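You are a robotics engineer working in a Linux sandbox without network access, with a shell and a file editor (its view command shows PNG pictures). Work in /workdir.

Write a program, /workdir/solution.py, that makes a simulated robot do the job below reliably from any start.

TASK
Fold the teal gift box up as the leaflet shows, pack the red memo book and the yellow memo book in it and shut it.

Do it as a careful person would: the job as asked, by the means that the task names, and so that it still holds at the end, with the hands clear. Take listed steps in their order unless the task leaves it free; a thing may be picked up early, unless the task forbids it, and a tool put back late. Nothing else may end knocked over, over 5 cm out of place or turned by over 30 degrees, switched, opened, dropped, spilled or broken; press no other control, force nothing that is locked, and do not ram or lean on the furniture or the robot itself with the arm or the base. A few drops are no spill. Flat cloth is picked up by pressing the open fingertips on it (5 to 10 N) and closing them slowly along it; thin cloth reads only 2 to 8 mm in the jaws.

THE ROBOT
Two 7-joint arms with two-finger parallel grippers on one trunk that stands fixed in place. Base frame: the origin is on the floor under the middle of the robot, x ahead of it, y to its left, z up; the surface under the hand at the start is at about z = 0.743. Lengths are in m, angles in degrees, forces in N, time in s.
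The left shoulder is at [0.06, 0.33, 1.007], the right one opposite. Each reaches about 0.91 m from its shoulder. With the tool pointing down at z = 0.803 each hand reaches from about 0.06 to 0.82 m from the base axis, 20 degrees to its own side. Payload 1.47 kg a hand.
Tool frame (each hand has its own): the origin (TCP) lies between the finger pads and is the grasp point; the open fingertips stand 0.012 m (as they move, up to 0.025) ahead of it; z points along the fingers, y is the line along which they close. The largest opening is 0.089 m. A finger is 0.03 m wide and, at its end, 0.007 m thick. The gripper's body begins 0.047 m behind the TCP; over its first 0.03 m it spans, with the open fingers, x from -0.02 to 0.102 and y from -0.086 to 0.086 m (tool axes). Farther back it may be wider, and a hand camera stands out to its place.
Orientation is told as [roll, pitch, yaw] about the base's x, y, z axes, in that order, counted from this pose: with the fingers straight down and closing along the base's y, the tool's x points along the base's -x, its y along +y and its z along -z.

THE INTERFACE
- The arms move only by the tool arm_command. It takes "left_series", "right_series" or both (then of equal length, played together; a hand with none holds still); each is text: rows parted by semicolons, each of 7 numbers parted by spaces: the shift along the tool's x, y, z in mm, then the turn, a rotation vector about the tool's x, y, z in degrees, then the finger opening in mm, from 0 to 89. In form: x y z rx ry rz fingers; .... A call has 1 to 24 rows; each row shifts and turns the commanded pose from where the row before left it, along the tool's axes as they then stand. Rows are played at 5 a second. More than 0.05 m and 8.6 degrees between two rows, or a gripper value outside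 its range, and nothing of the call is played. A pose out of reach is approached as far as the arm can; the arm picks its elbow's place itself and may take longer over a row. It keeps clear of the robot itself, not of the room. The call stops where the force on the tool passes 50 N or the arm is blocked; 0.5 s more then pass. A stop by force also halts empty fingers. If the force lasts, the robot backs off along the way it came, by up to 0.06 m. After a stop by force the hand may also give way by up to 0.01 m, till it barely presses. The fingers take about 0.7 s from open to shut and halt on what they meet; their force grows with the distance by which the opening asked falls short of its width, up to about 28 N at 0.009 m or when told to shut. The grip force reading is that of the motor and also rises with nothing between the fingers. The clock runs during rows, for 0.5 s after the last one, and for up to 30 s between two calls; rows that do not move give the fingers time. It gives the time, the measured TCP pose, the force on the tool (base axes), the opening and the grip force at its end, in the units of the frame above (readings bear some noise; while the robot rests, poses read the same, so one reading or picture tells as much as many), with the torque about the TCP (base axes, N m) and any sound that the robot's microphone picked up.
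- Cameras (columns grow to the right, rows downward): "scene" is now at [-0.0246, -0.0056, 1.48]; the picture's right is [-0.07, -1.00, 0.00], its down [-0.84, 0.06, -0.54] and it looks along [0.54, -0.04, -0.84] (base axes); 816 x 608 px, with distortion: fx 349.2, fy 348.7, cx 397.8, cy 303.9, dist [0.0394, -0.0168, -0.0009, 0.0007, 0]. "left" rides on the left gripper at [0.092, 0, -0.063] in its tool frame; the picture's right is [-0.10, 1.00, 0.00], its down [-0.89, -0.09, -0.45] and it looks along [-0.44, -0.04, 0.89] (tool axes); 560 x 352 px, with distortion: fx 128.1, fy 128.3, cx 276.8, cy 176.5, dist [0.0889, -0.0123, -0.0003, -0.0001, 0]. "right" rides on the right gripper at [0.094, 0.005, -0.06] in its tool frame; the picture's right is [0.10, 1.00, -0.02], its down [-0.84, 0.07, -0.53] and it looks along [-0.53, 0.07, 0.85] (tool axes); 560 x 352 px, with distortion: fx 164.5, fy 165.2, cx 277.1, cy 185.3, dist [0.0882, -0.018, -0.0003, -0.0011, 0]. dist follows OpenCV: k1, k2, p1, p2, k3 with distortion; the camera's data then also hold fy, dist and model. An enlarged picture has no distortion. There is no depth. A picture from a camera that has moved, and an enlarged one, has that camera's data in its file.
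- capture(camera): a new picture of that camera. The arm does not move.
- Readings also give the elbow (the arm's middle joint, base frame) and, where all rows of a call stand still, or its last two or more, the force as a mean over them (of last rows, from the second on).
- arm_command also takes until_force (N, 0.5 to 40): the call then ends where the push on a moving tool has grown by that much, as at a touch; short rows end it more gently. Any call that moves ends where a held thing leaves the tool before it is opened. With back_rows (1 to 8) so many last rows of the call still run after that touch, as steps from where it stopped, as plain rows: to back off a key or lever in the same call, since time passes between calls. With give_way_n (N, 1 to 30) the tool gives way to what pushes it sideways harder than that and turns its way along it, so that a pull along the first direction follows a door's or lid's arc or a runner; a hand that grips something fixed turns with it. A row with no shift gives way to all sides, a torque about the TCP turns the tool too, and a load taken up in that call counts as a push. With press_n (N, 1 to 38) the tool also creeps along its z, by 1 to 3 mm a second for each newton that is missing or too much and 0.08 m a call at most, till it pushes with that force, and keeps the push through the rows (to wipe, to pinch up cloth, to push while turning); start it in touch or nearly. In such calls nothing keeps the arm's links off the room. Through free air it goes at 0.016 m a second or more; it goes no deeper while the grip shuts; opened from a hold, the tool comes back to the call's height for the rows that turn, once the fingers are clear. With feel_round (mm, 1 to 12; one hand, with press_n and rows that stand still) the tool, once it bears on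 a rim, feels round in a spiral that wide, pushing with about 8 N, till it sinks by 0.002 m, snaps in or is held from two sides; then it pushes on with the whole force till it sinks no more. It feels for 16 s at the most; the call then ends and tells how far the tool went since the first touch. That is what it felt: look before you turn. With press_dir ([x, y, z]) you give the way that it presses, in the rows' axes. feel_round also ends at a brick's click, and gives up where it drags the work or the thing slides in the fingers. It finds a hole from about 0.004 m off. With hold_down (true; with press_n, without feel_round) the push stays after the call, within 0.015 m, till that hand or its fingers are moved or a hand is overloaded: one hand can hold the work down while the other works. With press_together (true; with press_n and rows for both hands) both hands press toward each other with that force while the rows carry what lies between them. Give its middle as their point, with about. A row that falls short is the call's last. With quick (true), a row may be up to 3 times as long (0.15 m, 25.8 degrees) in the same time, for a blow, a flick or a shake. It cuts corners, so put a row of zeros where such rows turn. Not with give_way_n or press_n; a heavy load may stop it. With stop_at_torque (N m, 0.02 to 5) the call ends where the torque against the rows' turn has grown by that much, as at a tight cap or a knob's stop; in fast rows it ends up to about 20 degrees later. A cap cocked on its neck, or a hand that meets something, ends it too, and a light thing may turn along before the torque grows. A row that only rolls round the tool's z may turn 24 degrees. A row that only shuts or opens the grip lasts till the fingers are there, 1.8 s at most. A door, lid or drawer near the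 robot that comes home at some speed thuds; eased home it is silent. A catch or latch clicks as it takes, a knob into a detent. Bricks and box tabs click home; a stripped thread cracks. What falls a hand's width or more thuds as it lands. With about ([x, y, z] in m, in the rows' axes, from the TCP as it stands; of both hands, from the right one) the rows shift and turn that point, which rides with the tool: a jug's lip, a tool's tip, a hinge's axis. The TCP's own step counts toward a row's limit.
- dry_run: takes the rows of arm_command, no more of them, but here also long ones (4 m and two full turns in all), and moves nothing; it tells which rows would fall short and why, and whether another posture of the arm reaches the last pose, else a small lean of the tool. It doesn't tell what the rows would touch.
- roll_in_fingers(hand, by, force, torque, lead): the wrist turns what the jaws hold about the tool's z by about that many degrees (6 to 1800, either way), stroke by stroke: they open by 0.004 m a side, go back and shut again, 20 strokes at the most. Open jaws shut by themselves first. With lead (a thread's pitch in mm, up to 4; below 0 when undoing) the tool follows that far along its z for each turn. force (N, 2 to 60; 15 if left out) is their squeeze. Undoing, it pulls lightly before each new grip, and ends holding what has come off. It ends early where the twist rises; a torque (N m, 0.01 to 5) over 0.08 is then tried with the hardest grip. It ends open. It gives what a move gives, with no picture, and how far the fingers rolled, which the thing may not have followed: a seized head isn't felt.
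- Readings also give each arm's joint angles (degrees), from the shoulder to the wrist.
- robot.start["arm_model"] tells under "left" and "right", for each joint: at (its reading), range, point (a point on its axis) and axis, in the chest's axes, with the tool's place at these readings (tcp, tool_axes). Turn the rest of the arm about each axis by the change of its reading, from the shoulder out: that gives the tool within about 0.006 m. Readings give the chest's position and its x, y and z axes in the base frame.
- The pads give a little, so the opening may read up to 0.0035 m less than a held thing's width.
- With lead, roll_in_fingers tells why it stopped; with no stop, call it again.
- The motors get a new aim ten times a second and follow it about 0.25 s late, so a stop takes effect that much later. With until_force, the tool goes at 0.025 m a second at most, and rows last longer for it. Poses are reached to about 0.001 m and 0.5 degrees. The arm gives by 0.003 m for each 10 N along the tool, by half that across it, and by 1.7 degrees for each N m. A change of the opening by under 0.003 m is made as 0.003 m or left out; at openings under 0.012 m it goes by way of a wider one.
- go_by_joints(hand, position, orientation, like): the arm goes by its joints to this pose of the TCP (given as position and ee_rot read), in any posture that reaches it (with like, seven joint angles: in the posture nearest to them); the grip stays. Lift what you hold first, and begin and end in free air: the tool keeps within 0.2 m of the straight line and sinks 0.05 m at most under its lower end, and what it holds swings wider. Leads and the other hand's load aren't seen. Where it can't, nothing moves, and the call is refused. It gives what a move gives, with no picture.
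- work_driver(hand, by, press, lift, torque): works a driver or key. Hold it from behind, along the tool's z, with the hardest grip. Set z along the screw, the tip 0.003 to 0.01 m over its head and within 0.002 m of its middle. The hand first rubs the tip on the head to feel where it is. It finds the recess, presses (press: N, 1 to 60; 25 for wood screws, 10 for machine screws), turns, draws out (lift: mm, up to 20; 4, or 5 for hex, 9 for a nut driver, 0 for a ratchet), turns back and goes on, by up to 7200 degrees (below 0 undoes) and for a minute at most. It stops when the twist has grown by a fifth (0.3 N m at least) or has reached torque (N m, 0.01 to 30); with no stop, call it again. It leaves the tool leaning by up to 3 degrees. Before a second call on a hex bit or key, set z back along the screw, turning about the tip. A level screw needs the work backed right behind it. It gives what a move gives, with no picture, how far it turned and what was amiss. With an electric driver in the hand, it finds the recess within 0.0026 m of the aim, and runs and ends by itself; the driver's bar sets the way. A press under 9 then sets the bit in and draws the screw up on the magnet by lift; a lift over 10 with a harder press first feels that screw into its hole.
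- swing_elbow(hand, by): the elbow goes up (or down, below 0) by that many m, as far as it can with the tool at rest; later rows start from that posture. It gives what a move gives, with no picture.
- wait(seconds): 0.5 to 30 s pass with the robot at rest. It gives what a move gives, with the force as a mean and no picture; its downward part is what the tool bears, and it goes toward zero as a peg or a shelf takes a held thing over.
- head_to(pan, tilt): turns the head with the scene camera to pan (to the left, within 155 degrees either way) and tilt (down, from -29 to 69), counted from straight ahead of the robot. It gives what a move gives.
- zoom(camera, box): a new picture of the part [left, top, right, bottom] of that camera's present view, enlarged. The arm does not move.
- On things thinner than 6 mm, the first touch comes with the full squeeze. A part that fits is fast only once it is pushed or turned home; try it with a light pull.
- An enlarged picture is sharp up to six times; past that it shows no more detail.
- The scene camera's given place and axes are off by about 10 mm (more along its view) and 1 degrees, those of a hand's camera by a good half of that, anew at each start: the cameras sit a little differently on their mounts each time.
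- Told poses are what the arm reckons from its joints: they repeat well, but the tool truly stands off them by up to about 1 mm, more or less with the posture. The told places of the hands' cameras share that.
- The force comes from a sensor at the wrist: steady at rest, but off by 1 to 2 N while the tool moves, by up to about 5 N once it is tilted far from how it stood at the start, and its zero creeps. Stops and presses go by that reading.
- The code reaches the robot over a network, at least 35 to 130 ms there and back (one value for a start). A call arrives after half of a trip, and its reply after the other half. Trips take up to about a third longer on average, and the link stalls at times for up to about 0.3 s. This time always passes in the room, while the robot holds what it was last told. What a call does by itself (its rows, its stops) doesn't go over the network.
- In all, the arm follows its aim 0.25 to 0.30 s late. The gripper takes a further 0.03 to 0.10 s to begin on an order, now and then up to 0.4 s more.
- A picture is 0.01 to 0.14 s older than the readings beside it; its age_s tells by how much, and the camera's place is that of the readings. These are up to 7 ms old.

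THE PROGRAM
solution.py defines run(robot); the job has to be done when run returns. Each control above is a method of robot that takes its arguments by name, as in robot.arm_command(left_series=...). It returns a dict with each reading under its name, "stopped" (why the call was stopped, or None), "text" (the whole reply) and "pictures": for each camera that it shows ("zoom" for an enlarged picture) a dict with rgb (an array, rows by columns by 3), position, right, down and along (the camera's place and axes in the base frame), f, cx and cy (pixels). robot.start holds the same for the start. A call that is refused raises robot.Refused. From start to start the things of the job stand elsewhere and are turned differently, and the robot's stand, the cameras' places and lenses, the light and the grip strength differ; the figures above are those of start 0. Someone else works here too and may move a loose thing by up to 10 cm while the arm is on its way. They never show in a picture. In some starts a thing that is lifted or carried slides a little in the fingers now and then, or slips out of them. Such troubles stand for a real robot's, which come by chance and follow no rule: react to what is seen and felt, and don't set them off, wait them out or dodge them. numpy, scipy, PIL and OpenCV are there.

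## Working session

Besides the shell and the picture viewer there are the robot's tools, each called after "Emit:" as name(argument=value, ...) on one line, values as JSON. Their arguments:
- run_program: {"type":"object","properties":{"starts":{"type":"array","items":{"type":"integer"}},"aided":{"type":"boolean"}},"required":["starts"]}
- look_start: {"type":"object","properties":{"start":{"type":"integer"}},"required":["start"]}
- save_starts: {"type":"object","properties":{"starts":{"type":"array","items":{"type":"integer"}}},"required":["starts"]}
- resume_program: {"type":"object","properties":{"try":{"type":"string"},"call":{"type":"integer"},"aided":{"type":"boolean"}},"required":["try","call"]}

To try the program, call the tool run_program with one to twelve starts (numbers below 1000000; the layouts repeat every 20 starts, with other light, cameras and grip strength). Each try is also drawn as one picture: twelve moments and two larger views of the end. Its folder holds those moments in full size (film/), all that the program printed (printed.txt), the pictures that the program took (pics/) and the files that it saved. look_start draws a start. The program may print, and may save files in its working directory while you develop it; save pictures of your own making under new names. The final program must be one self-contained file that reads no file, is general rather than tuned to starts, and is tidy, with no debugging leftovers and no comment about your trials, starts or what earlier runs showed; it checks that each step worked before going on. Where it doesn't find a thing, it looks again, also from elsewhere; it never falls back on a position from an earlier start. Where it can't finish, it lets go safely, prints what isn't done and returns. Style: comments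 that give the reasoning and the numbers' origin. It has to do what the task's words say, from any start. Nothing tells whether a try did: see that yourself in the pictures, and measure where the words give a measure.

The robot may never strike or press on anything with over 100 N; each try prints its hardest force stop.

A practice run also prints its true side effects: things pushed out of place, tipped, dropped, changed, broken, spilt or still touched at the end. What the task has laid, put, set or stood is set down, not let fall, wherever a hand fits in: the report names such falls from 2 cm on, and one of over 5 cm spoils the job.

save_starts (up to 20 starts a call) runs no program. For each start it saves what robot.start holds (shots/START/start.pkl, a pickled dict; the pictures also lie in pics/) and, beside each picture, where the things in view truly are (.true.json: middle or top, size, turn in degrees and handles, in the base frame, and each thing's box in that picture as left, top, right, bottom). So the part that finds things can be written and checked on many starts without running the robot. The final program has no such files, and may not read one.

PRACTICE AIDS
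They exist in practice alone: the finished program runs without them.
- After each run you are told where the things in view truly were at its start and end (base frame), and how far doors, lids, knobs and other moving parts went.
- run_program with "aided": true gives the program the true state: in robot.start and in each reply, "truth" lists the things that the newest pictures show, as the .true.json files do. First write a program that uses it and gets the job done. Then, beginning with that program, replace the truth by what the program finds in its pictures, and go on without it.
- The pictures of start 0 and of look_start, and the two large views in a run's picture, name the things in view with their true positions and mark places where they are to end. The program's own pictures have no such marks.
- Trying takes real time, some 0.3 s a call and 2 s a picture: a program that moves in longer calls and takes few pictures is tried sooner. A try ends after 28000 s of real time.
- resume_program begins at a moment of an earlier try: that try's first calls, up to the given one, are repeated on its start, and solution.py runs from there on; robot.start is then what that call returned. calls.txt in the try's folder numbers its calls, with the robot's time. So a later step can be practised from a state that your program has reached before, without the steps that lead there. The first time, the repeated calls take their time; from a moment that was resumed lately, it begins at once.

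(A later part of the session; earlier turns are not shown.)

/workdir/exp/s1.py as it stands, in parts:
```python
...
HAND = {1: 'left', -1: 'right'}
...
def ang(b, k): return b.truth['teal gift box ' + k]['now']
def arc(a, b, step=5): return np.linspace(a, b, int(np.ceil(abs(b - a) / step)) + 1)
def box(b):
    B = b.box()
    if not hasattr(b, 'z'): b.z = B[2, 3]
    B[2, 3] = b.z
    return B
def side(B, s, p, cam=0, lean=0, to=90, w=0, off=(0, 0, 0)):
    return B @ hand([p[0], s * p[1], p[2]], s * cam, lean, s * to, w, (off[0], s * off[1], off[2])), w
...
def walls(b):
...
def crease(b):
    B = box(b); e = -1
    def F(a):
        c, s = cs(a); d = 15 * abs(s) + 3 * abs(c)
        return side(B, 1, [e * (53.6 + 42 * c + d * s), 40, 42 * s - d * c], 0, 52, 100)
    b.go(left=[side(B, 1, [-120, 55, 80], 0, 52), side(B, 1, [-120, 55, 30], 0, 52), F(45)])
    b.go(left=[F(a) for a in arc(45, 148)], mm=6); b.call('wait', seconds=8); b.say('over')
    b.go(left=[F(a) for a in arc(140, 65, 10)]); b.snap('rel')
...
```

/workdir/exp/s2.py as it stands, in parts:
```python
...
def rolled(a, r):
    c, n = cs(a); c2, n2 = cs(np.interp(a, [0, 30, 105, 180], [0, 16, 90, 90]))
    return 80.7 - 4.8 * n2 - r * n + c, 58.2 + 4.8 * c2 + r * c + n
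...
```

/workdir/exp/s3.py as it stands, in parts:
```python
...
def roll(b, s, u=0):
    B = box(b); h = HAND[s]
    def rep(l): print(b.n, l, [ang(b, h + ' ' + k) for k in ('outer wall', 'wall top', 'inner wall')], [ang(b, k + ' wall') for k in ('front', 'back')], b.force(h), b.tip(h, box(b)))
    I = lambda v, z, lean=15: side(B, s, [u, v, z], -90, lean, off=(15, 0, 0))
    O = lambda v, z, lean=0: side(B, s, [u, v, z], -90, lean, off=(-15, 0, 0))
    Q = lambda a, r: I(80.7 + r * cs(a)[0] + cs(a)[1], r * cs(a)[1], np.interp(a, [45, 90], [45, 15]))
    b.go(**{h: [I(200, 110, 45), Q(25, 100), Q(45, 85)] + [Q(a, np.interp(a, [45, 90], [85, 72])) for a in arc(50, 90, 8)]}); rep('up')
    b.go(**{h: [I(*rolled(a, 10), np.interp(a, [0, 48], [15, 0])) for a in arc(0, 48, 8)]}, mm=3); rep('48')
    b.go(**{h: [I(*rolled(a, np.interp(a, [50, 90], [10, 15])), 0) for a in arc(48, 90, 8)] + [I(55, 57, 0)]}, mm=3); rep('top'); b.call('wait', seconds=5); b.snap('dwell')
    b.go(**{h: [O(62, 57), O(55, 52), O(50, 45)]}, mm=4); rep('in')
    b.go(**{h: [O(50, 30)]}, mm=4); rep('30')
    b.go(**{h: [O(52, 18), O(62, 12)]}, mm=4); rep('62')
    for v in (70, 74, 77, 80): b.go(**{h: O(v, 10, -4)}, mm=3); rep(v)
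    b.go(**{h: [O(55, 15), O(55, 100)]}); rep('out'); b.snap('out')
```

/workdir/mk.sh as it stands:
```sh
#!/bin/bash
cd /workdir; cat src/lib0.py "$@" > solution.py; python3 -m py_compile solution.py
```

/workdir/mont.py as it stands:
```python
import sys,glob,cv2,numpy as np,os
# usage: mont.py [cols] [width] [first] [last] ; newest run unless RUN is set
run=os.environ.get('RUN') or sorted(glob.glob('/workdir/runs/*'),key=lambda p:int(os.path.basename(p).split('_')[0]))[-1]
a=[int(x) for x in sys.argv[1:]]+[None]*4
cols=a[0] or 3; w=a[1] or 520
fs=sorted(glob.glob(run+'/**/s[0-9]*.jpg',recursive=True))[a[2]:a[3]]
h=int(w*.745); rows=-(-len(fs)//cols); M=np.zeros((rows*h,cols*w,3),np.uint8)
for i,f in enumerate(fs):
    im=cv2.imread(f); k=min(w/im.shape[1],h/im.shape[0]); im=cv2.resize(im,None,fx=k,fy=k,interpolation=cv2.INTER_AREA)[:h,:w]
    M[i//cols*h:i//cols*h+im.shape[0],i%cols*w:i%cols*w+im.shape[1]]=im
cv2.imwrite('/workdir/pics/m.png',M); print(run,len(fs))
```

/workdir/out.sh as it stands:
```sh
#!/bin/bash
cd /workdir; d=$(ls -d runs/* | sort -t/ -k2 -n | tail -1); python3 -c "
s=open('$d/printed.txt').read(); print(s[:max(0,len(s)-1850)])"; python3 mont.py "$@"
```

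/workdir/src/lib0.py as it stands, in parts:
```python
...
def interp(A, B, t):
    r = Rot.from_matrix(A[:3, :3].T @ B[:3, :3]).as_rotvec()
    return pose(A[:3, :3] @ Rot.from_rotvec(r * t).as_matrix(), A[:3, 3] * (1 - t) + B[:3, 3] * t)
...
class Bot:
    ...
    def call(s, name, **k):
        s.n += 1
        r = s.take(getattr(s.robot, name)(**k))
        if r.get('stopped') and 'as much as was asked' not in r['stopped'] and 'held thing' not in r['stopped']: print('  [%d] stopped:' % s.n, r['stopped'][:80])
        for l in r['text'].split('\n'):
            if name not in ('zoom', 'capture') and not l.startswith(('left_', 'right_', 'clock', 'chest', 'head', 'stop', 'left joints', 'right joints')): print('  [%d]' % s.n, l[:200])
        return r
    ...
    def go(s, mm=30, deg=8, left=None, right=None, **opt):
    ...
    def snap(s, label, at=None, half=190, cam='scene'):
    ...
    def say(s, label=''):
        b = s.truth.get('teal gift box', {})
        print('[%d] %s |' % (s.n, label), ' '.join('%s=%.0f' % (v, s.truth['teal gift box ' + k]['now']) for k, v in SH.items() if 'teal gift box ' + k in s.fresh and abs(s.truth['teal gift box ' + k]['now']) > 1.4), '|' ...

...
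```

View /workdir/pics/m.png

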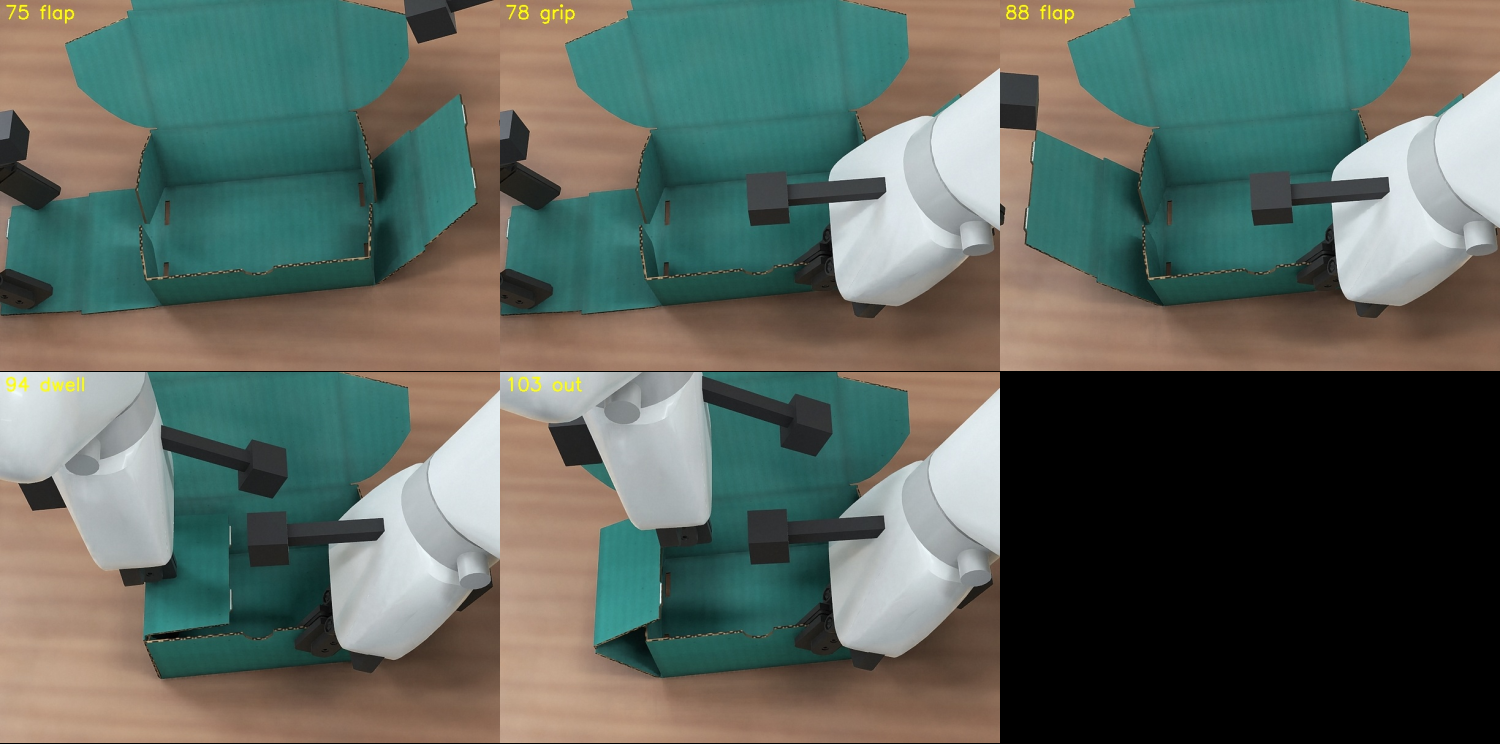

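```bash
cd /workdir && sed -n 84,94p runs/052_start12/calls.txt; python3 - <<'E'
s=open('exp/s3.py').read()
s=s.replace("""    b.go(**{h: [I(*rolled(a, np.interp(a, [50, 90], [10, 15])), 0) for a in arc(48, 90, 8)] + [I(55, 57, 0)]}, mm=3); rep('top'); b.call('wait', seconds=5); b.snap('dwell')
    b.go(**{h: [O(62, 57), O(55, 52), O(50, 45)]}, mm=4); rep('in')""",
"""    b.go(**{h: [I(*rolled(a, 8), np.interp(a, [48, 80], [0, -14])) for a in arc(48, 105, 8)]}, mm=3); rep('top')
    for z in (54, 51, 48): b.go(**{h: I(67, z, -14)}, mm=2); rep(z)
    b.call('wait', seconds=10); b.snap('dwell')
    b.go(**{h: [I(67, 57, -14), I(50, 55, -8), O(66, 57), O(55, 52), O(50, 45)]}, mm=4); rep('in')""")
s=s.replace("[ang(b, k + ' wall') for k in ('front', 'back')]","[b.truth.get('teal gift box ' + k, {}).get('now') for k in ('front wall', 'back wall', h + ' front ear', h + ' back ear')]")
open('exp/s3.py','w').write(s)
E
cat > exp/r.py <<'E'
N0 = 89
def main(b):
    b.call('capture', camera='scene'); b.snap('start')
    roll(b, 1)
E
./mk.sh exp/s1.py exp/s2.py exp/s3.py exp/r.py
```

```text
84 232.6 s arm_command
85 233.6 s arm_command
86 238.2 s wait
87 240.4 s arm_command
88 240.4 s zoom
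89 241.4 s arm_command
90 245.9 s arm_command
91 247.9 s arm_command
92 250.5 s arm_command
93 256.0 s wait
94 256.1 s zoom
```

Emit:
resume_program(try="052_start12", call=89, aided=true)

```text
start 12: the program ran to its end; ended at 277 s after 20 calls; force stops 0; side effects: gift box front is still touched; picture: runs/053_start12/film.png
truly, at the start (base frame, m): teal gift box middle [0.437, 0.099, 0.736], turned -86.0 degrees; red memo book middle [0.435, -0.299, 0.753], turned -137.0 degrees; teal gift box inside top [0.441, 0.099, 0.737], turned -86.0 degrees; yellow memo book middle [0.467, -0.211, 0.753], turned -166.0 degrees; stock board middle [0.452, -0.254, 0.74], turned -19.0 degrees; teal gift box left outer wall middle [0.428, 0.208, 0.736], turned to -0.0 degrees (shut 90.0, open 0.0); teal gift box left wall top middle [0.426, 0.239, 0.736], turned to 0.0 degrees (shut 90.0, open 0.0); teal gift box left back ear middle [0.509, 0.206, 0.736], turned to 0.0 degrees (shut 90.0, open 0.0); teal gift box left front ear middle [0.349, 0.194, 0.736], turned to -0.0 degrees (shut 90.0, open 0.0); teal gift box back wall middle [0.518, 0.105, 0.736], turned to -0.0 degrees (shut 90.0, open 0.0); teal gift box front wall middle [0.355, 0.093, 0.736], turned to 0.0 degrees (shut 90.0, open 0.0); teal gift box left inner wall middle [0.424, 0.269, 0.736], turned to 0.0 degrees (shut 90.0, open 0.0); teal gift box left lid wing middle [0.594, 0.204, 0.736], turned to 0.0 degrees (shut 90.0, open 0.0); teal gift box right outer wall middle [0.445, -0.01, 0.736], turned to -0.0 degrees (shut 90.0, open 0.0); teal gift box lid middle [0.599, 0.111, 0.736], turned to -0.0 degrees (shut 90.0, open 0.0); teal gift box right back ear middle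 [0.524, 0.003, 0.736], turned to 0.0 degrees (shut 90.0, open 0.0)
truly, at the end (base frame, m): teal gift box middle [0.448, 0.105, 0.736], turned -87.0 degrees; red memo book middle [0.435, -0.299, 0.753], turned -137.0 degrees; teal gift box inside top [0.452, 0.105, 0.737], turned -87.0 degrees; yellow memo book middle [0.467, -0.211, 0.753], turned -166.0 degrees; teal gift box right front ear middle [0.421, 0.023, 0.764], turned to 85.1 degrees (shut 90.0, open 0.0); teal gift box front wall middle [0.393, 0.102, 0.764], turned to 87.9 degrees (shut 90.0, open 0.0); teal gift box left inner wall middle [0.443, 0.196, 0.798], turned to 68.8 degrees (shut 90.0, open 0.0); teal gift box right outer wall middle [0.453, 0.005, 0.757], turned to 47.8 degrees (shut 90.0, open 0.0); teal gift box lid middle [0.521, 0.108, 0.844], turned to 0.1 degrees (shut 90.0, open 0.0); teal gift box left lid wing middle [0.516, 0.202, 0.845], turned to 0.1 degrees (shut 90.0, open 0.0); teal gift box right back ear middle [0.488, 0.024, 0.767], turned to 80.2 degrees (shut 90.0, open 0.0); teal gift box left wall top middle [0.442, 0.221, 0.783], turned to 32.9 degrees (shut 90.0, open 0.0); teal gift box left back ear middle [0.479, 0.189, 0.767], turned to 79.4 degrees (shut 90.0, open 0.0); teal gift box left front ear middle [0.413, 0.183, 0.764], turned to 85.6 degrees (shut 90.0, open 0.0); teal gift box tuck flap middle [0.534, 0.109, 0.92], turned to 0.2 degrees (shut 90.0, open 0.0); teal gift box left outer wall middle [0.443, 0.203, 0.759], turned to 51.6 degrees (shut 90.0, open 0.0)
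truly, parts that move: teal gift box left outer wall turns from 90 (shut) to 0 (open) degrees: -0 at the start, -0.1 to 94.1 on the way, 51.6 at the end; teal gift box left wall top turns from 90 (shut) to 0 (open) degrees: 0 at the start, -0.5 to 63.5 on the way, 32.9 at the end; teal gift box left back ear turns from 90 (shut) to 0 (open) degrees: 0 at the start, 0 to 104.2 on the way, 79.4 at the end; teal gift box left front ear turns from 90 (shut) to 0 (open) degrees: -0 at the start, -0 to 116 on the way, 85.6 at the end; teal gift box back wall turns from 90 (shut) to 0 (open) degrees: -0 at the start, -0 to 79.5 on the way, 79.5 at the end; teal gift box front wall turns from 90 (shut) to 0 (open) degrees: 0 at the start, 0 to 87.9 on the way, 87.9 at the end; teal gift box left inner wall turns from 90 (shut) to 0 (open) degrees: 0 at the start, 0 to 121.2 on the way, 68.8 at the end; teal gift box left lid wing turns from 90 (shut) to 0 (open) degrees: 0 at the start, 0 to 0.1 on the way, 0.1 at the end
[92] start | F=88 B=74 LO=49 RO=48 LFE=85 RFE=85 LBE=78 RBE=80 | 448 105 736 -87.0 0 L 0 0 0 R -0 -1 3
93 up [88.9, 1.4, 1.4] [87.8, 74.2, 89.4, 89.1] [-0.2  0.9  0.2] [ 1.1 97.  67.6]
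94 48 [90.6, 22.5, 9.9] [87.8, 74.2, 91.7, 92.0] [-1.3  3.2  2.8] [ 0.1 88.6 70.4]
95 top [90.6, 63.5, 21.2] [87.8, 74.2, 91.9, 99.2] [-2.8  2.4 10. ] [ 0.1 82.9 64.9]
96 54 [90.9, 59.6, 36.4] [87.7, 74.2, 103.3, 99.2] [-4.7  3.5 14. ] [ 0.1 82.5 63.7]
97 51 [91.1, 57.4, 43.8] [87.5, 74.2, 110.5, 98.9] [-6.   2.3 18.2] [ 0.8 81.7 63. ]
98 48 [91.3, 57.3, 45.6] [87.4, 74.2, 116.0, 98.9] [-7.6  2.6 24.2] [ 1.1 80.8 62.4]
[100] dwell | F=87 LO=91 RO=48 LT=60 LI=44 LFE=116 RFE=85 LBE=99 RBE=80 | 449 104 736 -87.0 0 L -6 2 23 R 0 -1 4
101 in [87.9, 56.2, 69.7] [87.8, 77.2, 89.3, 88.9] [-1.  -1.2  1.3] [-0.3 37.  44.2]
102 30 [88.8, 51.9, 91.3] [87.8, 77.3, 89.4, 89.1] [ 0.1 -1.2  1.6] [-0.6 37.3 30.1]
103 62 [89.6, 48.4, 114.6] [87.7, 77.8, 89.5, 89.3] [-0.5 -4.5  4.4] [-0.8 46.3 13.3]
104 70 [89.8, 51.6, 119.1] [87.7, 78.3, 89.5, 89.5] [-1.5 -5.4  3.5] [-0.3 52.6  9.8]
105 74 [90.2, 54.2, 120.9] [87.6, 78.7, 89.7, 90.2] [-1.1 -5.7  1.4] [-0.3 56.9  8.9]
106 77 [90.2, 56.6, 121.2] [87.6, 79.2, 89.7, 90.3] [-1.3 -6.4  1.6] [-1.2 58.9  8.4]
107 80 [90.2, 58.4, 120.6] [87.6, 79.5, 89.6, 90.1] [-1.5 -8.2  1.2] [-0.5 59.6  8.5]
108 out [90.2, 32.9, 68.8] [87.9, 79.5, 85.6, 79.4] [-0.3 -0.1 -0.1] [ 0.  41.2 99.3]
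[109] out | F=88 RO=48 LT=33 LI=69 LFE=86 RFE=85 LBE=79 RBE=80 | 448 105 736 -87.0 0 L -0 -0 -0 R 1 1 4
```

```bash
cd /workdir && ./out.sh 3 500
```

```text
/workdir/runs/053_start12 3
```

```bash
cd /workdir
cat runs/029_start12/printed.txt | cut -c1-170 | head -30; sed -i 's/b.call(.wait., seconds=8); b.snap(.over.)/b.call("wait", seconds=DW); b.snap("over")/; s/b.call(.wait., seconds=8); b.say(.over.)/b.call("wait", seconds=DW); b.say("over")/' exp/s1.py
cat > exp/r.py <<'E'
DW = 30
def main(b):
    walls(b); crease(b)
    for i in range(3): b.call('wait', seconds=20); b.say('wait')
E
./mk.sh exp/s1.py exp/s2.py exp/s3.py exp/r.py
```

```text
[7] first |  | [0.44, 0.101, 0.736] -87.0 0 FL [-10.5  -1.5   6.7] FR [-2.9 -7.  34.1]
[8] 24 | F=18 | [0.441, 0.101, 0.736] -87.0 0 FL [-5.9  1.1 -0.8] FR [-2.7 -6.1 35.4]
[9] top | F=70 | [0.442, 0.101, 0.736] -87.0 0 FL [-2.2 -0.3  0.4] FR [-1.9 -5.7 34.9]
[10] rest | F=32 | [0.442, 0.101, 0.736] -87.0 0 FL [-0.1 -0.2 -0.2] FR [-1.7 -5.8 35.4]
[12] pinch | F=90 | [0.442, 0.102, 0.736] -87.0 0 FL [-2.7 -1.6  0.5] FR [-1.3 -4.9 34.8]
  [13] right off by 19.1 mm 1.7 deg [0.7 0.2 1. ]
[17] flip | F=54 B=32 LID=4 RW=1 | [0.456, 0.104, 0.772] -87.0 36 FL [-4.7  2.3  1.5] FR [-11.1  -8.5  32.4]
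[19] flip | F=-37 B=142 LO=-2 RO=-2 RFE=-14 RBE=-1 LID=4 RW=1 | [0.543, 0.109, 0.77] -87.0 146 FL [0.6 2.6 6.2] FR [-10.1  -7.5  33.2]
[21] over | F=-37 B=142 LO=-2 RO=-2 RFE=-14 RBE=-1 LID=4 RW=1 | [0.543, 0.109, 0.77] -87.0 146 FL [0.9 2.4 5.8] FR [-9.5 -7.  32.9]
  [23] right off by 19.4 mm 0.8 deg [1.1 0.7 5.7]
[24] free | F=5 B=87 LO=-1 RO=-1 RFE=-1 | [0.495, 0.105, 0.79] -87.0 87 FL [-0.2 -0.2  0.1] FR [ 0.2 -0.4 -0.1]
[26] down | F=90 B=69 LO=1 RO=1 RFE=-1 | [0.443, 0.102, 0.736] -87.0 0 FL [0.1 0.1 0.9] FR [ 0.  -0.1 -0.1]
[31] open | F=50 B=69 LO=0 RI=0 RFE=-1 RW=1 | [0.443, 0.102, 0.736] -87.0 0 FL [-0.2  0.1 -0.4] FR [-5.1 -4.3 37.8]
[34] over | F=145 B=69 RT=-0 RI=0 LFE=-8 RFE=-8 | [0.445, 0.103, 0.736] -88.0 0 FL [-1.3  2.3  2.9] FR [-3.7 -3.7 36.1]
[36] rel | F=86 RT=-0 RI=0 LFE=-1 RFE=-1 RW=1 | [0.445, 0.103, 0.736] -88.0 0 FL [0.6 2.3 0.6] FR [-3.8 -3.7 36.2]
[42] ear | F=73 B=69 RT=-0 RI=0 LFE=170 RFE=-1 | [0.445, 0.103, 0.736] -88.0 0 FL [1.2 2.4 0.7] FR [-3.8 -3.5 36. ]
[44] rel | RT=-0 RI=0 LFE=101 RFE=-1 RW=1 | [0.445, 0.103, 0.736] -88.0 0 FL [0.5 2.  0.7] FR [-4.1 -3.6 36.1]
[49] ear | B=64 RT=-0 RI=0 LFE=101 RFE=-1 LBE=162 | [0.445, 0.103, 0.736] -88.0 0 FL [-0.3  2.9  0.7] FR [-4.  -3.4 35.9]
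[51] rel | RT=-0 RI=0 LFE=101 RFE=-1 LBE=96 RW=1 | [0.445, 0.103, 0.736] -88.0 0 FL [0.1 2.2 0.8] FR [-4.1 -3.8 35.8]
[62] ear | F=70 B=64 RT=-0 LFE=101 RFE=172 LBE=96 | [0.445, 0.103, 0.736] -88.0 0 FL [-7.1 -0.9 36.1] FR [ 1.6 -0.8  0. ]
[64] rel | RT=-0 LFE=101 RFE=103 LBE=96 RW=1 | [0.445, 0.103, 0.736] -88.0 0 FL [-7.2 -0.5 36.7] FR [ 0.2 -0.2  0.4]
[69] ear | B=66 RT=-0 LFE=101 RFE=103 LBE=96 RBE=163 RW=1 | [0.445, 0.103, 0.736] -88.0 0 FL [-6.6 -0.3 35.8] FR [-0.4 -0.3  0.5]
[71] rel | RT=-0 LFE=101 RFE=103 LBE=96 RBE=97 RW=1 | [0.446, 0.103, 0.736] -88.0 0 FL [-6.6 -0.2 35.8] FR [ 0.  -0.1  0.1]
```

Emit:
run_program(starts=[12], aided=true)

```text
start 12: the program ran to its end; ended at 211 s after 40 calls; force stops 0; side effects: gift box right inner is still touched; picture: runs/054_start12/film.png
truly, at the start (base frame, m): teal gift box middle [0.437, 0.099, 0.736], turned -86.0 degrees; red memo book middle [0.435, -0.299, 0.753], turned -137.0 degrees; teal gift box inside top [0.441, 0.099, 0.737], turned -86.0 degrees; yellow memo book middle [0.467, -0.211, 0.753], turned -166.0 degrees; stock board middle [0.452, -0.254, 0.74], turned -19.0 degrees; teal gift box left outer wall middle [0.428, 0.208, 0.736], turned to -0.0 degrees (shut 90.0, open 0.0); teal gift box left wall top middle [0.426, 0.239, 0.736], turned to 0.0 degrees (shut 90.0, open 0.0); teal gift box left back ear middle [0.509, 0.206, 0.736], turned to 0.0 degrees (shut 90.0, open 0.0); teal gift box left front ear middle [0.349, 0.194, 0.736], turned to -0.0 degrees (shut 90.0, open 0.0); teal gift box back wall middle [0.518, 0.105, 0.736], turned to -0.0 degrees (shut 90.0, open 0.0); teal gift box front wall middle [0.355, 0.093, 0.736], turned to 0.0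 degrees (shut 90.0, open 0.0); teal gift box left inner wall middle [0.424, 0.269, 0.736], turned to 0.0 degrees (shut 90.0, open 0.0); teal gift box left lid wing middle [0.594, 0.204, 0.736], turned to 0.0 degrees (shut 90.0, open 0.0); teal gift box right outer wall middle [0.445, -0.01, 0.736], turned to -0.0 degrees (shut 90.0, open 0.0); teal gift box lid middle [0.599, 0.111, 0.736], turned to -0.0 degrees (shut 90.0, open 0.0); teal gift box right back ear middle [0.524, 0.003, 0.736], turned to 0.0 degrees (shut 90.0, open 0.0)
truly, at the end (base frame, m): teal gift box middle [0.444, 0.102, 0.736], turned -88.0 degrees; red memo book middle [0.435, -0.299, 0.753], turned -137.0 degrees; teal gift box inside top [0.448, 0.102, 0.737], turned -88.0 degrees; yellow memo book middle [0.467, -0.211, 0.753], turned -166.0 degrees; teal gift box right inner wall middle [0.451, -0.069, 0.736], turned to 0.5 degrees (shut 90.0, open 0.0); teal gift box right wall top middle [0.45, -0.039, 0.736], turned to -0.5 degrees (shut 90.0, open 0.0); teal gift box left front ear middle [0.385, 0.201, 0.763], turned to -1.1 degrees (shut 90.0, open 0.0); teal gift box right outer wall middle [0.448, -0.008, 0.736], turned to -0.0 degrees (shut 90.0, open 0.0); teal gift box front wall middle [0.389, 0.099, 0.764], turned to 87.2 degrees (shut 90.0, open 0.0); teal gift box right front ear middle [0.393, -0.002, 0.763], turned to -1.1 degrees (shut 90.0, open 0.0); teal gift box right back ear middle [0.511, 0.002, 0.761], turned to 0.1 degrees (shut 90.0, open 0.0); teal gift box left outer wall middle [0.44, 0.211, 0.736], turned to -0.0 degrees (shut 90.0, open 0.0); teal gift box left wall top middle [0.439, 0.242, 0.736], turned to 0.0 degrees (shut 90.0, open 0.0); teal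 gift box right lid wing middle [0.541, 0.012, 0.84], turned to 0.7 degrees (shut 90.0, open 0.0); teal gift box left inner wall middle [0.437, 0.272, 0.736], turned to 0.0 degrees (shut 90.0, open 0.0); teal gift box left back ear middle [0.503, 0.206, 0.761], turned to 0.1 degrees (shut 90.0, open 0.0)
truly, parts that move: teal gift box left outer wall turns from 90 (shut) to 0 (open) degrees: -0 at the start, -2.4 to 0.7 on the way, -0 at the end; teal gift box left wall top turns from 90 (shut) to 0 (open) degrees: 0 at the start, 0 to 0 on the way, 0 at the end; teal gift box left back ear turns from 90 (shut) to 0 (open) degrees: 0 at the start, 0 to 0.1 on the way, 0.1 at the end; teal gift box left front ear turns from 90 (shut) to 0 (open) degrees: -0 at the start, -10.2 to 0.7 on the way, -1.1 at the end; teal gift box back wall turns from 90 (shut) to 0 (open) degrees: -0 at the start, -0 to 142.5 on the way, 69 at the end; teal gift box front wall turns from 90 (shut) to 0 (open) degrees: 0 at the start, -36.9 to 146 on the way, 87.2 at the end; teal gift box left inner wall turns from 90 (shut) to 0 (open) degrees: 0 at the start, 0 to 0 on the way, 0 at the end; teal gift box left lid wing turns from 90 (shut) to 0 (open) degrees: 0 at the start, 0 to 0.1 on the way, 0.1 at the end
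[8] first |  | 440 101 736 -86.0 0 L -10 -1 7 R -3 -7 34
[9] 24 | F=19 | 441 101 736 -87.0 0 L -5 1 -0 R -3 -6 36
[10] top | F=70 | 441 101 736 -87.0 0 L -2 -0 0 R -3 -6 36
[11] rest | F=32 | 441 101 736 -87.0 0 L -0 -0 -0 R -3 -6 36
[13] pinch | F=90 | 442 102 736 -87.0 0 L -2 0 2 R -2 -5 35
  [14] right off by 19.5 mm 1.8 deg [ 0.4 -0.2  1. ]
[18] flip | F=54 B=31 LID=5 | 454 103 772 -87.0 36 L -5 2 2 R -12 -9 33
[20] flip | F=-37 B=142 LO=-2 RO=-3 RFE=-12 LID=4 | 542 108 770 -87.0 147 L 1 2 6 R -11 -8 32
[22] over | F=-37 B=142 LO=-2 RO=-3 RFE=-12 LID=4 | 543 108 770 -87.0 147 L 1 2 6 R -9 -7 32
  [24] right off by 19.4 mm 0.6 deg [1.9 1.2 5.3]
[25] free | F=5 B=87 | 495 105 790 -87.0 88 L 0 0 0 R 0 -0 0
[27] down | F=90 B=69 | 442 101 736 -87.0 0 L 0 0 1 R 0 0 0
[32] open | F=51 B=69 | 442 102 736 -87.0 0 L -0 0 0 R -4 -3 36
[35] over | F=146 B=69 LFE=-10 RFE=-10 | 444 102 736 -88.0 0 L -2 3 2 R -3 -2 35
[37] rel | F=87 | 444 102 736 -88.0 0 L 0 2 1 R -3 -2 36
[38] wait | F=87 | 444 102 736 -88.0 0 L 0 2 1 R -3 -1 35
[39] wait | F=87 | 444 102 736 -88.0 0 L 0 2 1 R -3 -1 35
[40] wait | F=87 | 444 102 736 -88.0 0 L 0 2 1 R -3 -1 35
```

```bash
cd /workdir
cat > exp/r.py <<'E'
DW = 8
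def main(b):
    say = b.say
    b.say = lambda l='': say(l) if l in ('rest', 'down', 'rel', 'over') else None
    b.snap = lambda l, *a, **k: (b.call('capture', camera='scene'), b.say(l))
    walls(b); crease(b)
E
./mk.sh exp/s1.py exp/s2.py exp/s3.py exp/r.py
```

```text
(no output)
```

Emit:
run_program(starts=[32,52,72], aided=true)

```text
start 32: the program ran to its end; ended at 109 s after 36 calls; force stops 0; side effects: gift box right inner is still touched; picture: runs/055_start32/film.png
truly, at the start (base frame, m): teal gift box middle [0.437, 0.099, 0.736], turned -86.0 degrees; red memo book middle [0.435, -0.299, 0.753], turned -137.0 degrees; teal gift box inside top [0.441, 0.099, 0.737], turned -86.0 degrees; yellow memo book middle [0.467, -0.211, 0.753], turned -166.0 degrees; teal gift box left outer wall middle [0.428, 0.208, 0.736], turned to -0.0 degrees (shut 90.0, open 0.0); teal gift box left wall top middle [0.426, 0.239, 0.736], turned to 0.0 degrees (shut 90.0, open 0.0); teal gift box left back ear middle [0.509, 0.206, 0.736], turned to 0.0 degrees (shut 90.0, open 0.0); teal gift box left front ear middle [0.349, 0.194, 0.736], turned to -0.0 degrees (shut 90.0, open 0.0); teal gift box left inner wall middle [0.424, 0.269, 0.736], turned to 0.0 degrees (shut 90.0, open 0.0); teal gift box front wall middle [0.355, 0.093, 0.736], turned to 0.0 degrees (shut 90.0, open 0.0); teal gift box back wall middle [0.518, 0.105, 0.736], turned to -0.0 degrees (shut 90.0, open 0.0); stock board middle [0.452, -0.254, 0.74], turned -19.0 degrees; teal gift box left lid wing middle [0.594, 0.204, 0.736], turned to 0.0 degrees (shut 90.0, open 0.0); teal gift box right inner wall middle [0.449, -0.071, 0.736], turned to 0.0 degrees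 (shut 90.0, open 0.0); teal gift box lid middle [0.599, 0.111, 0.736], turned to -0.0 degrees (shut 90.0, open 0.0); teal gift box right outer wall middle [0.445, -0.01, 0.736], turned to -0.0 degrees (shut 90.0, open 0.0)
truly, at the end (base frame, m): teal gift box middle [0.44, 0.1, 0.736], turned -87.0 degrees; red memo book middle [0.435, -0.299, 0.753], turned -137.0 degrees; teal gift box inside top [0.444, 0.1, 0.737], turned -87.0 degrees; yellow memo book middle [0.467, -0.211, 0.753], turned -166.0 degrees; teal gift box right inner wall middle [0.449, -0.071, 0.736], turned to 0.3 degrees (shut 90.0, open 0.0); teal gift box right wall top middle [0.447, -0.041, 0.736], turned to -0.3 degrees (shut 90.0, open 0.0); teal gift box left front ear middle [0.355, 0.197, 0.736], turned to 0.0 degrees (shut 90.0, open 0.0); teal gift box right outer wall middle [0.446, -0.01, 0.736], turned to -0.0 degrees (shut 90.0, open 0.0); teal gift box front wall middle [0.359, 0.096, 0.736], turned to 0.7 degrees (shut 90.0, open 0.0); teal gift box right back ear middle [0.526, 0.002, 0.736], turned to 0.1 degrees (shut 90.0, open 0.0); teal gift box right front ear middle [0.365, -0.006, 0.736], turned to 0.0 degrees (shut 90.0, open 0.0); teal gift box left outer wall middle [0.435, 0.209, 0.736], turned to 0.1 degrees (shut 90.0, open 0.0); teal gift box left wall top middle [0.433, 0.24, 0.736], turned to 0.0 degrees (shut 90.0, open 0.0); teal gift box left inner wall middle [0.432, 0.27, 0.736], turned to 0.0 degrees (shut 90.0, open 0.0); stock board middle [0.452, -0.254, 0.74], turned -19.0 degrees; teal gift box left back ear middle [0.516, 0.205, 0.736], turned to 0.0 degrees (shut 90.0, open 0.0)
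truly, parts that move: teal gift box left outer wall turns from 90 (shut) to 0 (open) degrees: -0 at the start, -0 to 0.1 on the way, 0.1 at the end; teal gift box left wall top turns from 90 (shut) to 0 (open) degrees: 0 at the start, 0 to 0 on the way, 0 at the end; teal gift box left back ear turns from 90 (shut) to 0 (open) degrees: 0 at the start, 0 to 0 on the way, 0 at the end; teal gift box left front ear turns from 90 (shut) to 0 (open) degrees: -0 at the start, -0 to -0 on the way, 0 at the end; teal gift box left inner wall turns from 90 (shut) to 0 (open) degrees: 0 at the start, 0 to 0 on the way, 0 at the end; teal gift box front wall turns from 90 (shut) to 0 (open) degrees: 0 at the start, 0 to 0.7 on the way, 0.7 at the end; teal gift box back wall turns from 90 (shut) to 0 (open) degrees: -0 at the start, -0 to -0 on the way, -0 at the end; teal gift box left lid wing turns from 90 (shut) to 0 (open) degrees: 0 at the start, 0 to 0 on the way, 0 at the end
[10] rest |  | 440 101 736 -87.0 0 L -0 0 -0 R -3 -6 36
  [13] right off by 18.6 mm 1.8 deg [-0.5 -0.3  0. ]
[21] over |  | 442 101 736 -87.0 0 L -2 -0 3 R -9 -7 33
  [23] right off by 19.2 mm 0.6 deg [1.5 1.3 4.5]
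[26] down |  | 440 99 736 -87.0 0 L 0 0 0 R 0 0 0
[34] over |  | 440 100 736 -87.0 0 L -1 1 1 R -4 -2 34
[36] rel |  | 440 100 736 -87.0 0 L -1 1 1 R -4 -2 34

start 52: the program ran to its end; ended at 105 s after 37 calls; force stops 0; side effects: gift box right inner is still touched; picture: runs/055_start52/film.png
truly, at the start (base frame, m): teal gift box middle [0.437, 0.099, 0.736], turned -86.0 degrees; red memo book middle [0.435, -0.299, 0.753], turned -137.0 degrees; teal gift box inside top [0.441, 0.099, 0.737], turned -86.0 degrees; yellow memo book middle [0.467, -0.211, 0.753], turned -166.0 degrees; stock board middle [0.452, -0.254, 0.74], turned -19.0 degrees; teal gift box right inner wall middle [0.449, -0.071, 0.736], turned to 0.0 degrees (shut 90.0, open 0.0); teal gift box right wall top middle [0.447, -0.041, 0.736], turned to 0.0 degrees (shut 90.0, open 0.0); teal gift box left outer wall middle [0.428, 0.208, 0.736], turned to -0.0 degrees (shut 90.0, open 0.0); teal gift box left wall top middle [0.426, 0.239, 0.736], turned to 0.0 degrees (shut 90.0, open 0.0); teal gift box right outer wall middle [0.445, -0.01, 0.736], turned to -0.0 degrees (shut 90.0, open 0.0); teal gift box left front ear middle [0.349, 0.194, 0.736], turned to -0.0 degrees (shut 90.0, open 0.0); teal gift box left back ear middle [0.509, 0.206, 0.736], turned to 0.0 degrees (shut 90.0, open 0.0); teal gift box left inner wall middle [0.424, 0.269, 0.736], turned to 0.0 degrees (shut 90.0, open 0.0); teal gift box right back ear middle [0.524, 0.003, 0.736], turned to 0.0 degrees (shut 90.0, open 0.0); teal gift box front wall middle [0.355, 0.093, 0.736], turned to 0.0 degrees (shut 90.0, open 0.0); teal gift box back wall middle [0.518, 0.105, 0.736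], turned to -0.0 degrees (shut 90.0, open 0.0)
truly, at the end (base frame, m): teal gift box middle [0.443, 0.1, 0.736], turned -88.0 degrees; red memo book middle [0.435, -0.299, 0.753], turned -137.0 degrees; teal gift box inside top [0.447, 0.1, 0.737], turned -88.0 degrees; yellow memo book middle [0.467, -0.211, 0.753], turned -166.0 degrees; teal gift box right inner wall middle [0.448, -0.07, 0.736], turned to 0.5 degrees (shut 90.0, open 0.0); teal gift box right wall top middle [0.447, -0.04, 0.736], turned to -0.5 degrees (shut 90.0, open 0.0); teal gift box left front ear middle [0.385, 0.2, 0.763], turned to -1.1 degrees (shut 90.0, open 0.0); teal gift box right outer wall middle [0.447, -0.009, 0.736], turned to -0.0 degrees (shut 90.0, open 0.0); teal gift box front wall middle [0.388, 0.099, 0.764], turned to 86.6 degrees (shut 90.0, open 0.0); teal gift box right front ear middle [0.389, -0.003, 0.763], turned to -5.8 degrees (shut 90.0, open 0.0); teal gift box right back ear middle [0.51, 0.0, 0.761], turned to 0.1 degrees (shut 90.0, open 0.0); teal gift box left outer wall middle [0.44, 0.21, 0.736], turned to 0.1 degrees (shut 90.0, open 0.0); teal gift box left wall top middle [0.439, 0.24, 0.736], turned to 0.0 degrees (shut 90.0, open 0.0); teal gift box right lid wing middle [0.54, 0.009, 0.839], turned to 0.6 degrees (shut 90.0, open 0.0); teal gift box left inner wall middle [0.439, 0.271, 0.736], turned to 0.0 degrees (shut 90.0, open 0.0); teal gift box left back ear middle [0.504, 0.204, 0.761], turned to 0.1 degrees (shut 90.0, open 0.0)
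truly, parts that move: teal gift box right inner wall turns from 90 (shut) to 0 (open) degrees: 0 at the start, 0 to 1.5 on the way, 0.5 at the end; teal gift box right wall top turns from 90 (shut) to 0 (open) degrees: 0 at the start, -0.5 to 1 on the way, -0.5 at the end; teal gift box left outer wall turns from 90 (shut) to 0 (open) degrees: -0 at the start, -2.4 to 1 on the way, 0.1 at the end; teal gift box left wall top turns from 90 (shut) to 0 (open) degrees: 0 at the start, 0 to 0 on the way, 0 at the end; teal gift box right outer wall turns from 90 (shut) to 0 (open) degrees: -0 at the start, -3.4 to 0.8 on the way, -0 at the end; teal gift box left front ear turns from 90 (shut) to 0 (open) degrees: -0 at the start, -11.4 to 0.7 on the way, -1.1 at the end; teal gift box left back ear turns from 90 (shut) to 0 (open) degrees: 0 at the start, 0 to 0.1 on the way, 0.1 at the end; teal gift box left inner wall turns from 90 (shut) to 0 (open) degrees: 0 at the start, 0 to 0 on the way, 0 at the end
[11] rest | F=32 | 440 101 736 -87.0 0 L 0 0 -0 R -1 -6 36
  [14] right off by 18.1 mm 1.7 deg [ 1.2  0.3 -0.2]
[22] over | F=-38 B=143 LO=-2 RO=-3 RFE=-17 LID=5 | 541 107 770 -87.0 148 L 2 3 6 R -10 -8 32
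  [24] right off by 19.5 mm 0.6 deg [2.2 0.9 4. ]
[27] down | F=90 B=68 RFE=-6 | 440 100 736 -88.0 0 L -0 0 3 R 1 1 -0
[35] over | F=147 B=68 LFE=-11 RFE=-13 | 443 100 736 -88.0 0 L -1 0 3 R -2 0 35
[37] rel | F=87 RFE=-6 | 443 100 736 -88.0 0 L -0 0 0 R -2 -0 35

start 72: the program ran to its end; ended at 104 s after 36 calls; force stops 0; side effects: gift box right inner is still touched; picture: runs/055_start72/film.png
truly, at the start (base frame, m): teal gift box middle [0.437, 0.099, 0.736], turned -86.0 degrees; red memo book middle [0.435, -0.299, 0.753], turned -137.0 degrees; teal gift box inside top [0.441, 0.099, 0.737], turned -86.0 degrees; yellow memo book middle [0.467, -0.211, 0.753], turned -166.0 degrees; teal gift box left lid wing middle [0.594, 0.204, 0.736], turned to 0.0 degrees (shut 90.0, open 0.0); teal gift box left back ear middle [0.509, 0.206, 0.736], turned to 0.0 degrees (shut 90.0, open 0.0); teal gift box lid middle [0.599, 0.111, 0.736], turned to -0.0 degrees (shut 90.0, open 0.0); teal gift box tuck flap middle [0.676, 0.117, 0.736], turned to -0.0 degrees (shut 90.0, open 0.0); stock board middle [0.452, -0.254, 0.74], turned -19.0 degrees; teal gift box back wall middle [0.518, 0.105, 0.736], turned to -0.0 degrees (shut 90.0, open 0.0); teal gift box left wall top middle [0.426, 0.239, 0.736], turned to 0.0 degrees (shut 90.0, open 0.0); teal gift box left outer wall middle [0.428, 0.208, 0.736], turned to -0.0 degrees (shut 90.0, open 0.0); teal gift box left inner wall middle [0.424, 0.269, 0.736], turned to 0.0 degrees (shut 90.0, open 0.0); teal gift box right inner wall middle [0.449, -0.071, 0.736], turned to 0.0 degrees (shut 90.0, open 0.0); teal gift box right wall top middle [0.447, -0.041, 0.736], turned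 to 0.0 degrees (shut 90.0, open 0.0); teal gift box right lid wing middle [0.607, 0.017, 0.736], turned to 0.0 degrees (shut 90.0, open 0.0)
truly, at the end (base frame, m): teal gift box middle [0.446, 0.101, 0.736], turned -87.0 degrees; teal gift box inside top [0.45, 0.101, 0.737], turned -87.0 degrees; yellow memo book middle [0.467, -0.211, 0.753], turned -166.0 degrees; teal gift box right inner wall middle [0.455, -0.069, 0.736], turned to 0.5 degrees (shut 90.0, open 0.0); teal gift box right wall top middle [0.454, -0.039, 0.736], turned to -0.5 degrees (shut 90.0, open 0.0); teal gift box right outer wall middle [0.452, -0.008, 0.736], turned to -0.0 degrees (shut 90.0, open 0.0); teal gift box front wall middle [0.391, 0.098, 0.764], turned to 85.5 degrees (shut 90.0, open 0.0); teal gift box right front ear middle [0.396, -0.003, 0.763], turned to -1.1 degrees (shut 90.0, open 0.0); teal gift box right back ear middle [0.515, 0.003, 0.761], turned to 0.1 degrees (shut 90.0, open 0.0); teal gift box left outer wall middle [0.441, 0.211, 0.736], turned to 0.0 degrees (shut 90.0, open 0.0); teal gift box left wall top middle [0.439, 0.241, 0.736], turned to 0.0 degrees (shut 90.0, open 0.0); teal gift box right lid wing middle [0.545, 0.013, 0.839], turned to 0.6 degrees (shut 90.0, open 0.0); teal gift box left inner wall middle [0.437, 0.272, 0.736], turned to 0.0 degrees (shut 90.0, open 0.0); teal gift box left back ear middle [0.504, 0.206, 0.761], turned to 0.0 degrees (shut 90.0, open 0.0); teal gift box back wall middle [0.51, 0.105, 0.763], turned to 68.3 degrees (shut 90.0, open 0.0); stock board middle [0.452, -0.254, 0.74], turned -19.0 degrees
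truly, parts that move: teal gift box left lid wing turns from 90 (shut) to 0 (open) degrees: 0 at the start, 0 to 0.1 on the way, 0.1 at the end; teal gift box left back ear turns from 90 (shut) to 0 (open) degrees: 0 at the start, -0.1 to 0.1 on the way, 0 at the end; teal gift box lid turns from 90 (shut) to 0 (open) degrees: -0 at the start, -0 to 5.7 on the way, 0.3 at the end; teal gift box tuck flap turns from 90 (shut) to 0 (open) degrees: -0 at the start, -0 to 0.2 on the way, 0.2 at the end; teal gift box back wall turns from 90 (shut) to 0 (open) degrees: -0 at the start, -0 to 142.2 on the way, 68.3 at the end; teal gift box left wall top turns from 90 (shut) to 0 (open) degrees: 0 at the start, 0 to 0 on the way, 0 at the end; teal gift box left outer wall turns from 90 (shut) to 0 (open) degrees: -0 at the start, -2.1 to 0.7 on the way, 0 at the end; teal gift box left inner wall turns from 90 (shut) to 0 (open) degrees: 0 at the start, 0 to 0 on the way, 0 at the end
[10] rest | F=32 | 442 101 736 -86.0 0 L -0 -0 0 R -6 -6 37
  [13] right off by 19.0 mm 1.9 deg [ 0.3  0.1 -0.5]
[21] over | F=-37 B=142 LO=-2 RO=-2 RFE=-11 LID=4 | 543 110 770 -86.0 146 L 0 4 6 R -10 -6 32
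  [23] right off by 19.3 mm 0.8 deg [3.4 1.9 5.2]
[26] down | F=90 B=68 | 443 101 736 -86.0 0 L -0 0 1 R 0 1 -0
[34] over | F=145 B=68 LFE=-8 RFE=-8 | 446 101 736 -87.0 0 L -2 1 3 R -5 -0 36
[36] rel | F=86 | 446 101 736 -87.0 0 L 1 1 2 R -5 -1 36
```

```bash
cd /workdir && cat >> exp/s3.py <<'E'
def prop(b, s):
    B = box(b); h = HAND[s]
    W = lambda u, v: side(B, s, [u, v, 115], 0, 52)
    b.go(**{h: [W(20, 190), W(150, 190), W(150, 100)]}); b.go(**{h: W(63, 100)}, mm=8); b.call('wait', seconds=3); b.snap('prop')
    b.go(**{h: [W(100, 100), W(100, 190), W(30, 210)]}); b.snap('propped')
E
cat > exp/r.py <<'E'
N0 = 89
def main(b):
    b.call('capture', camera='scene')
    prop(b, 1); roll(b, 1)
E
./mk.sh exp/s1.py exp/s2.py exp/s3.py exp/r.py
```

```text
(no output)
```

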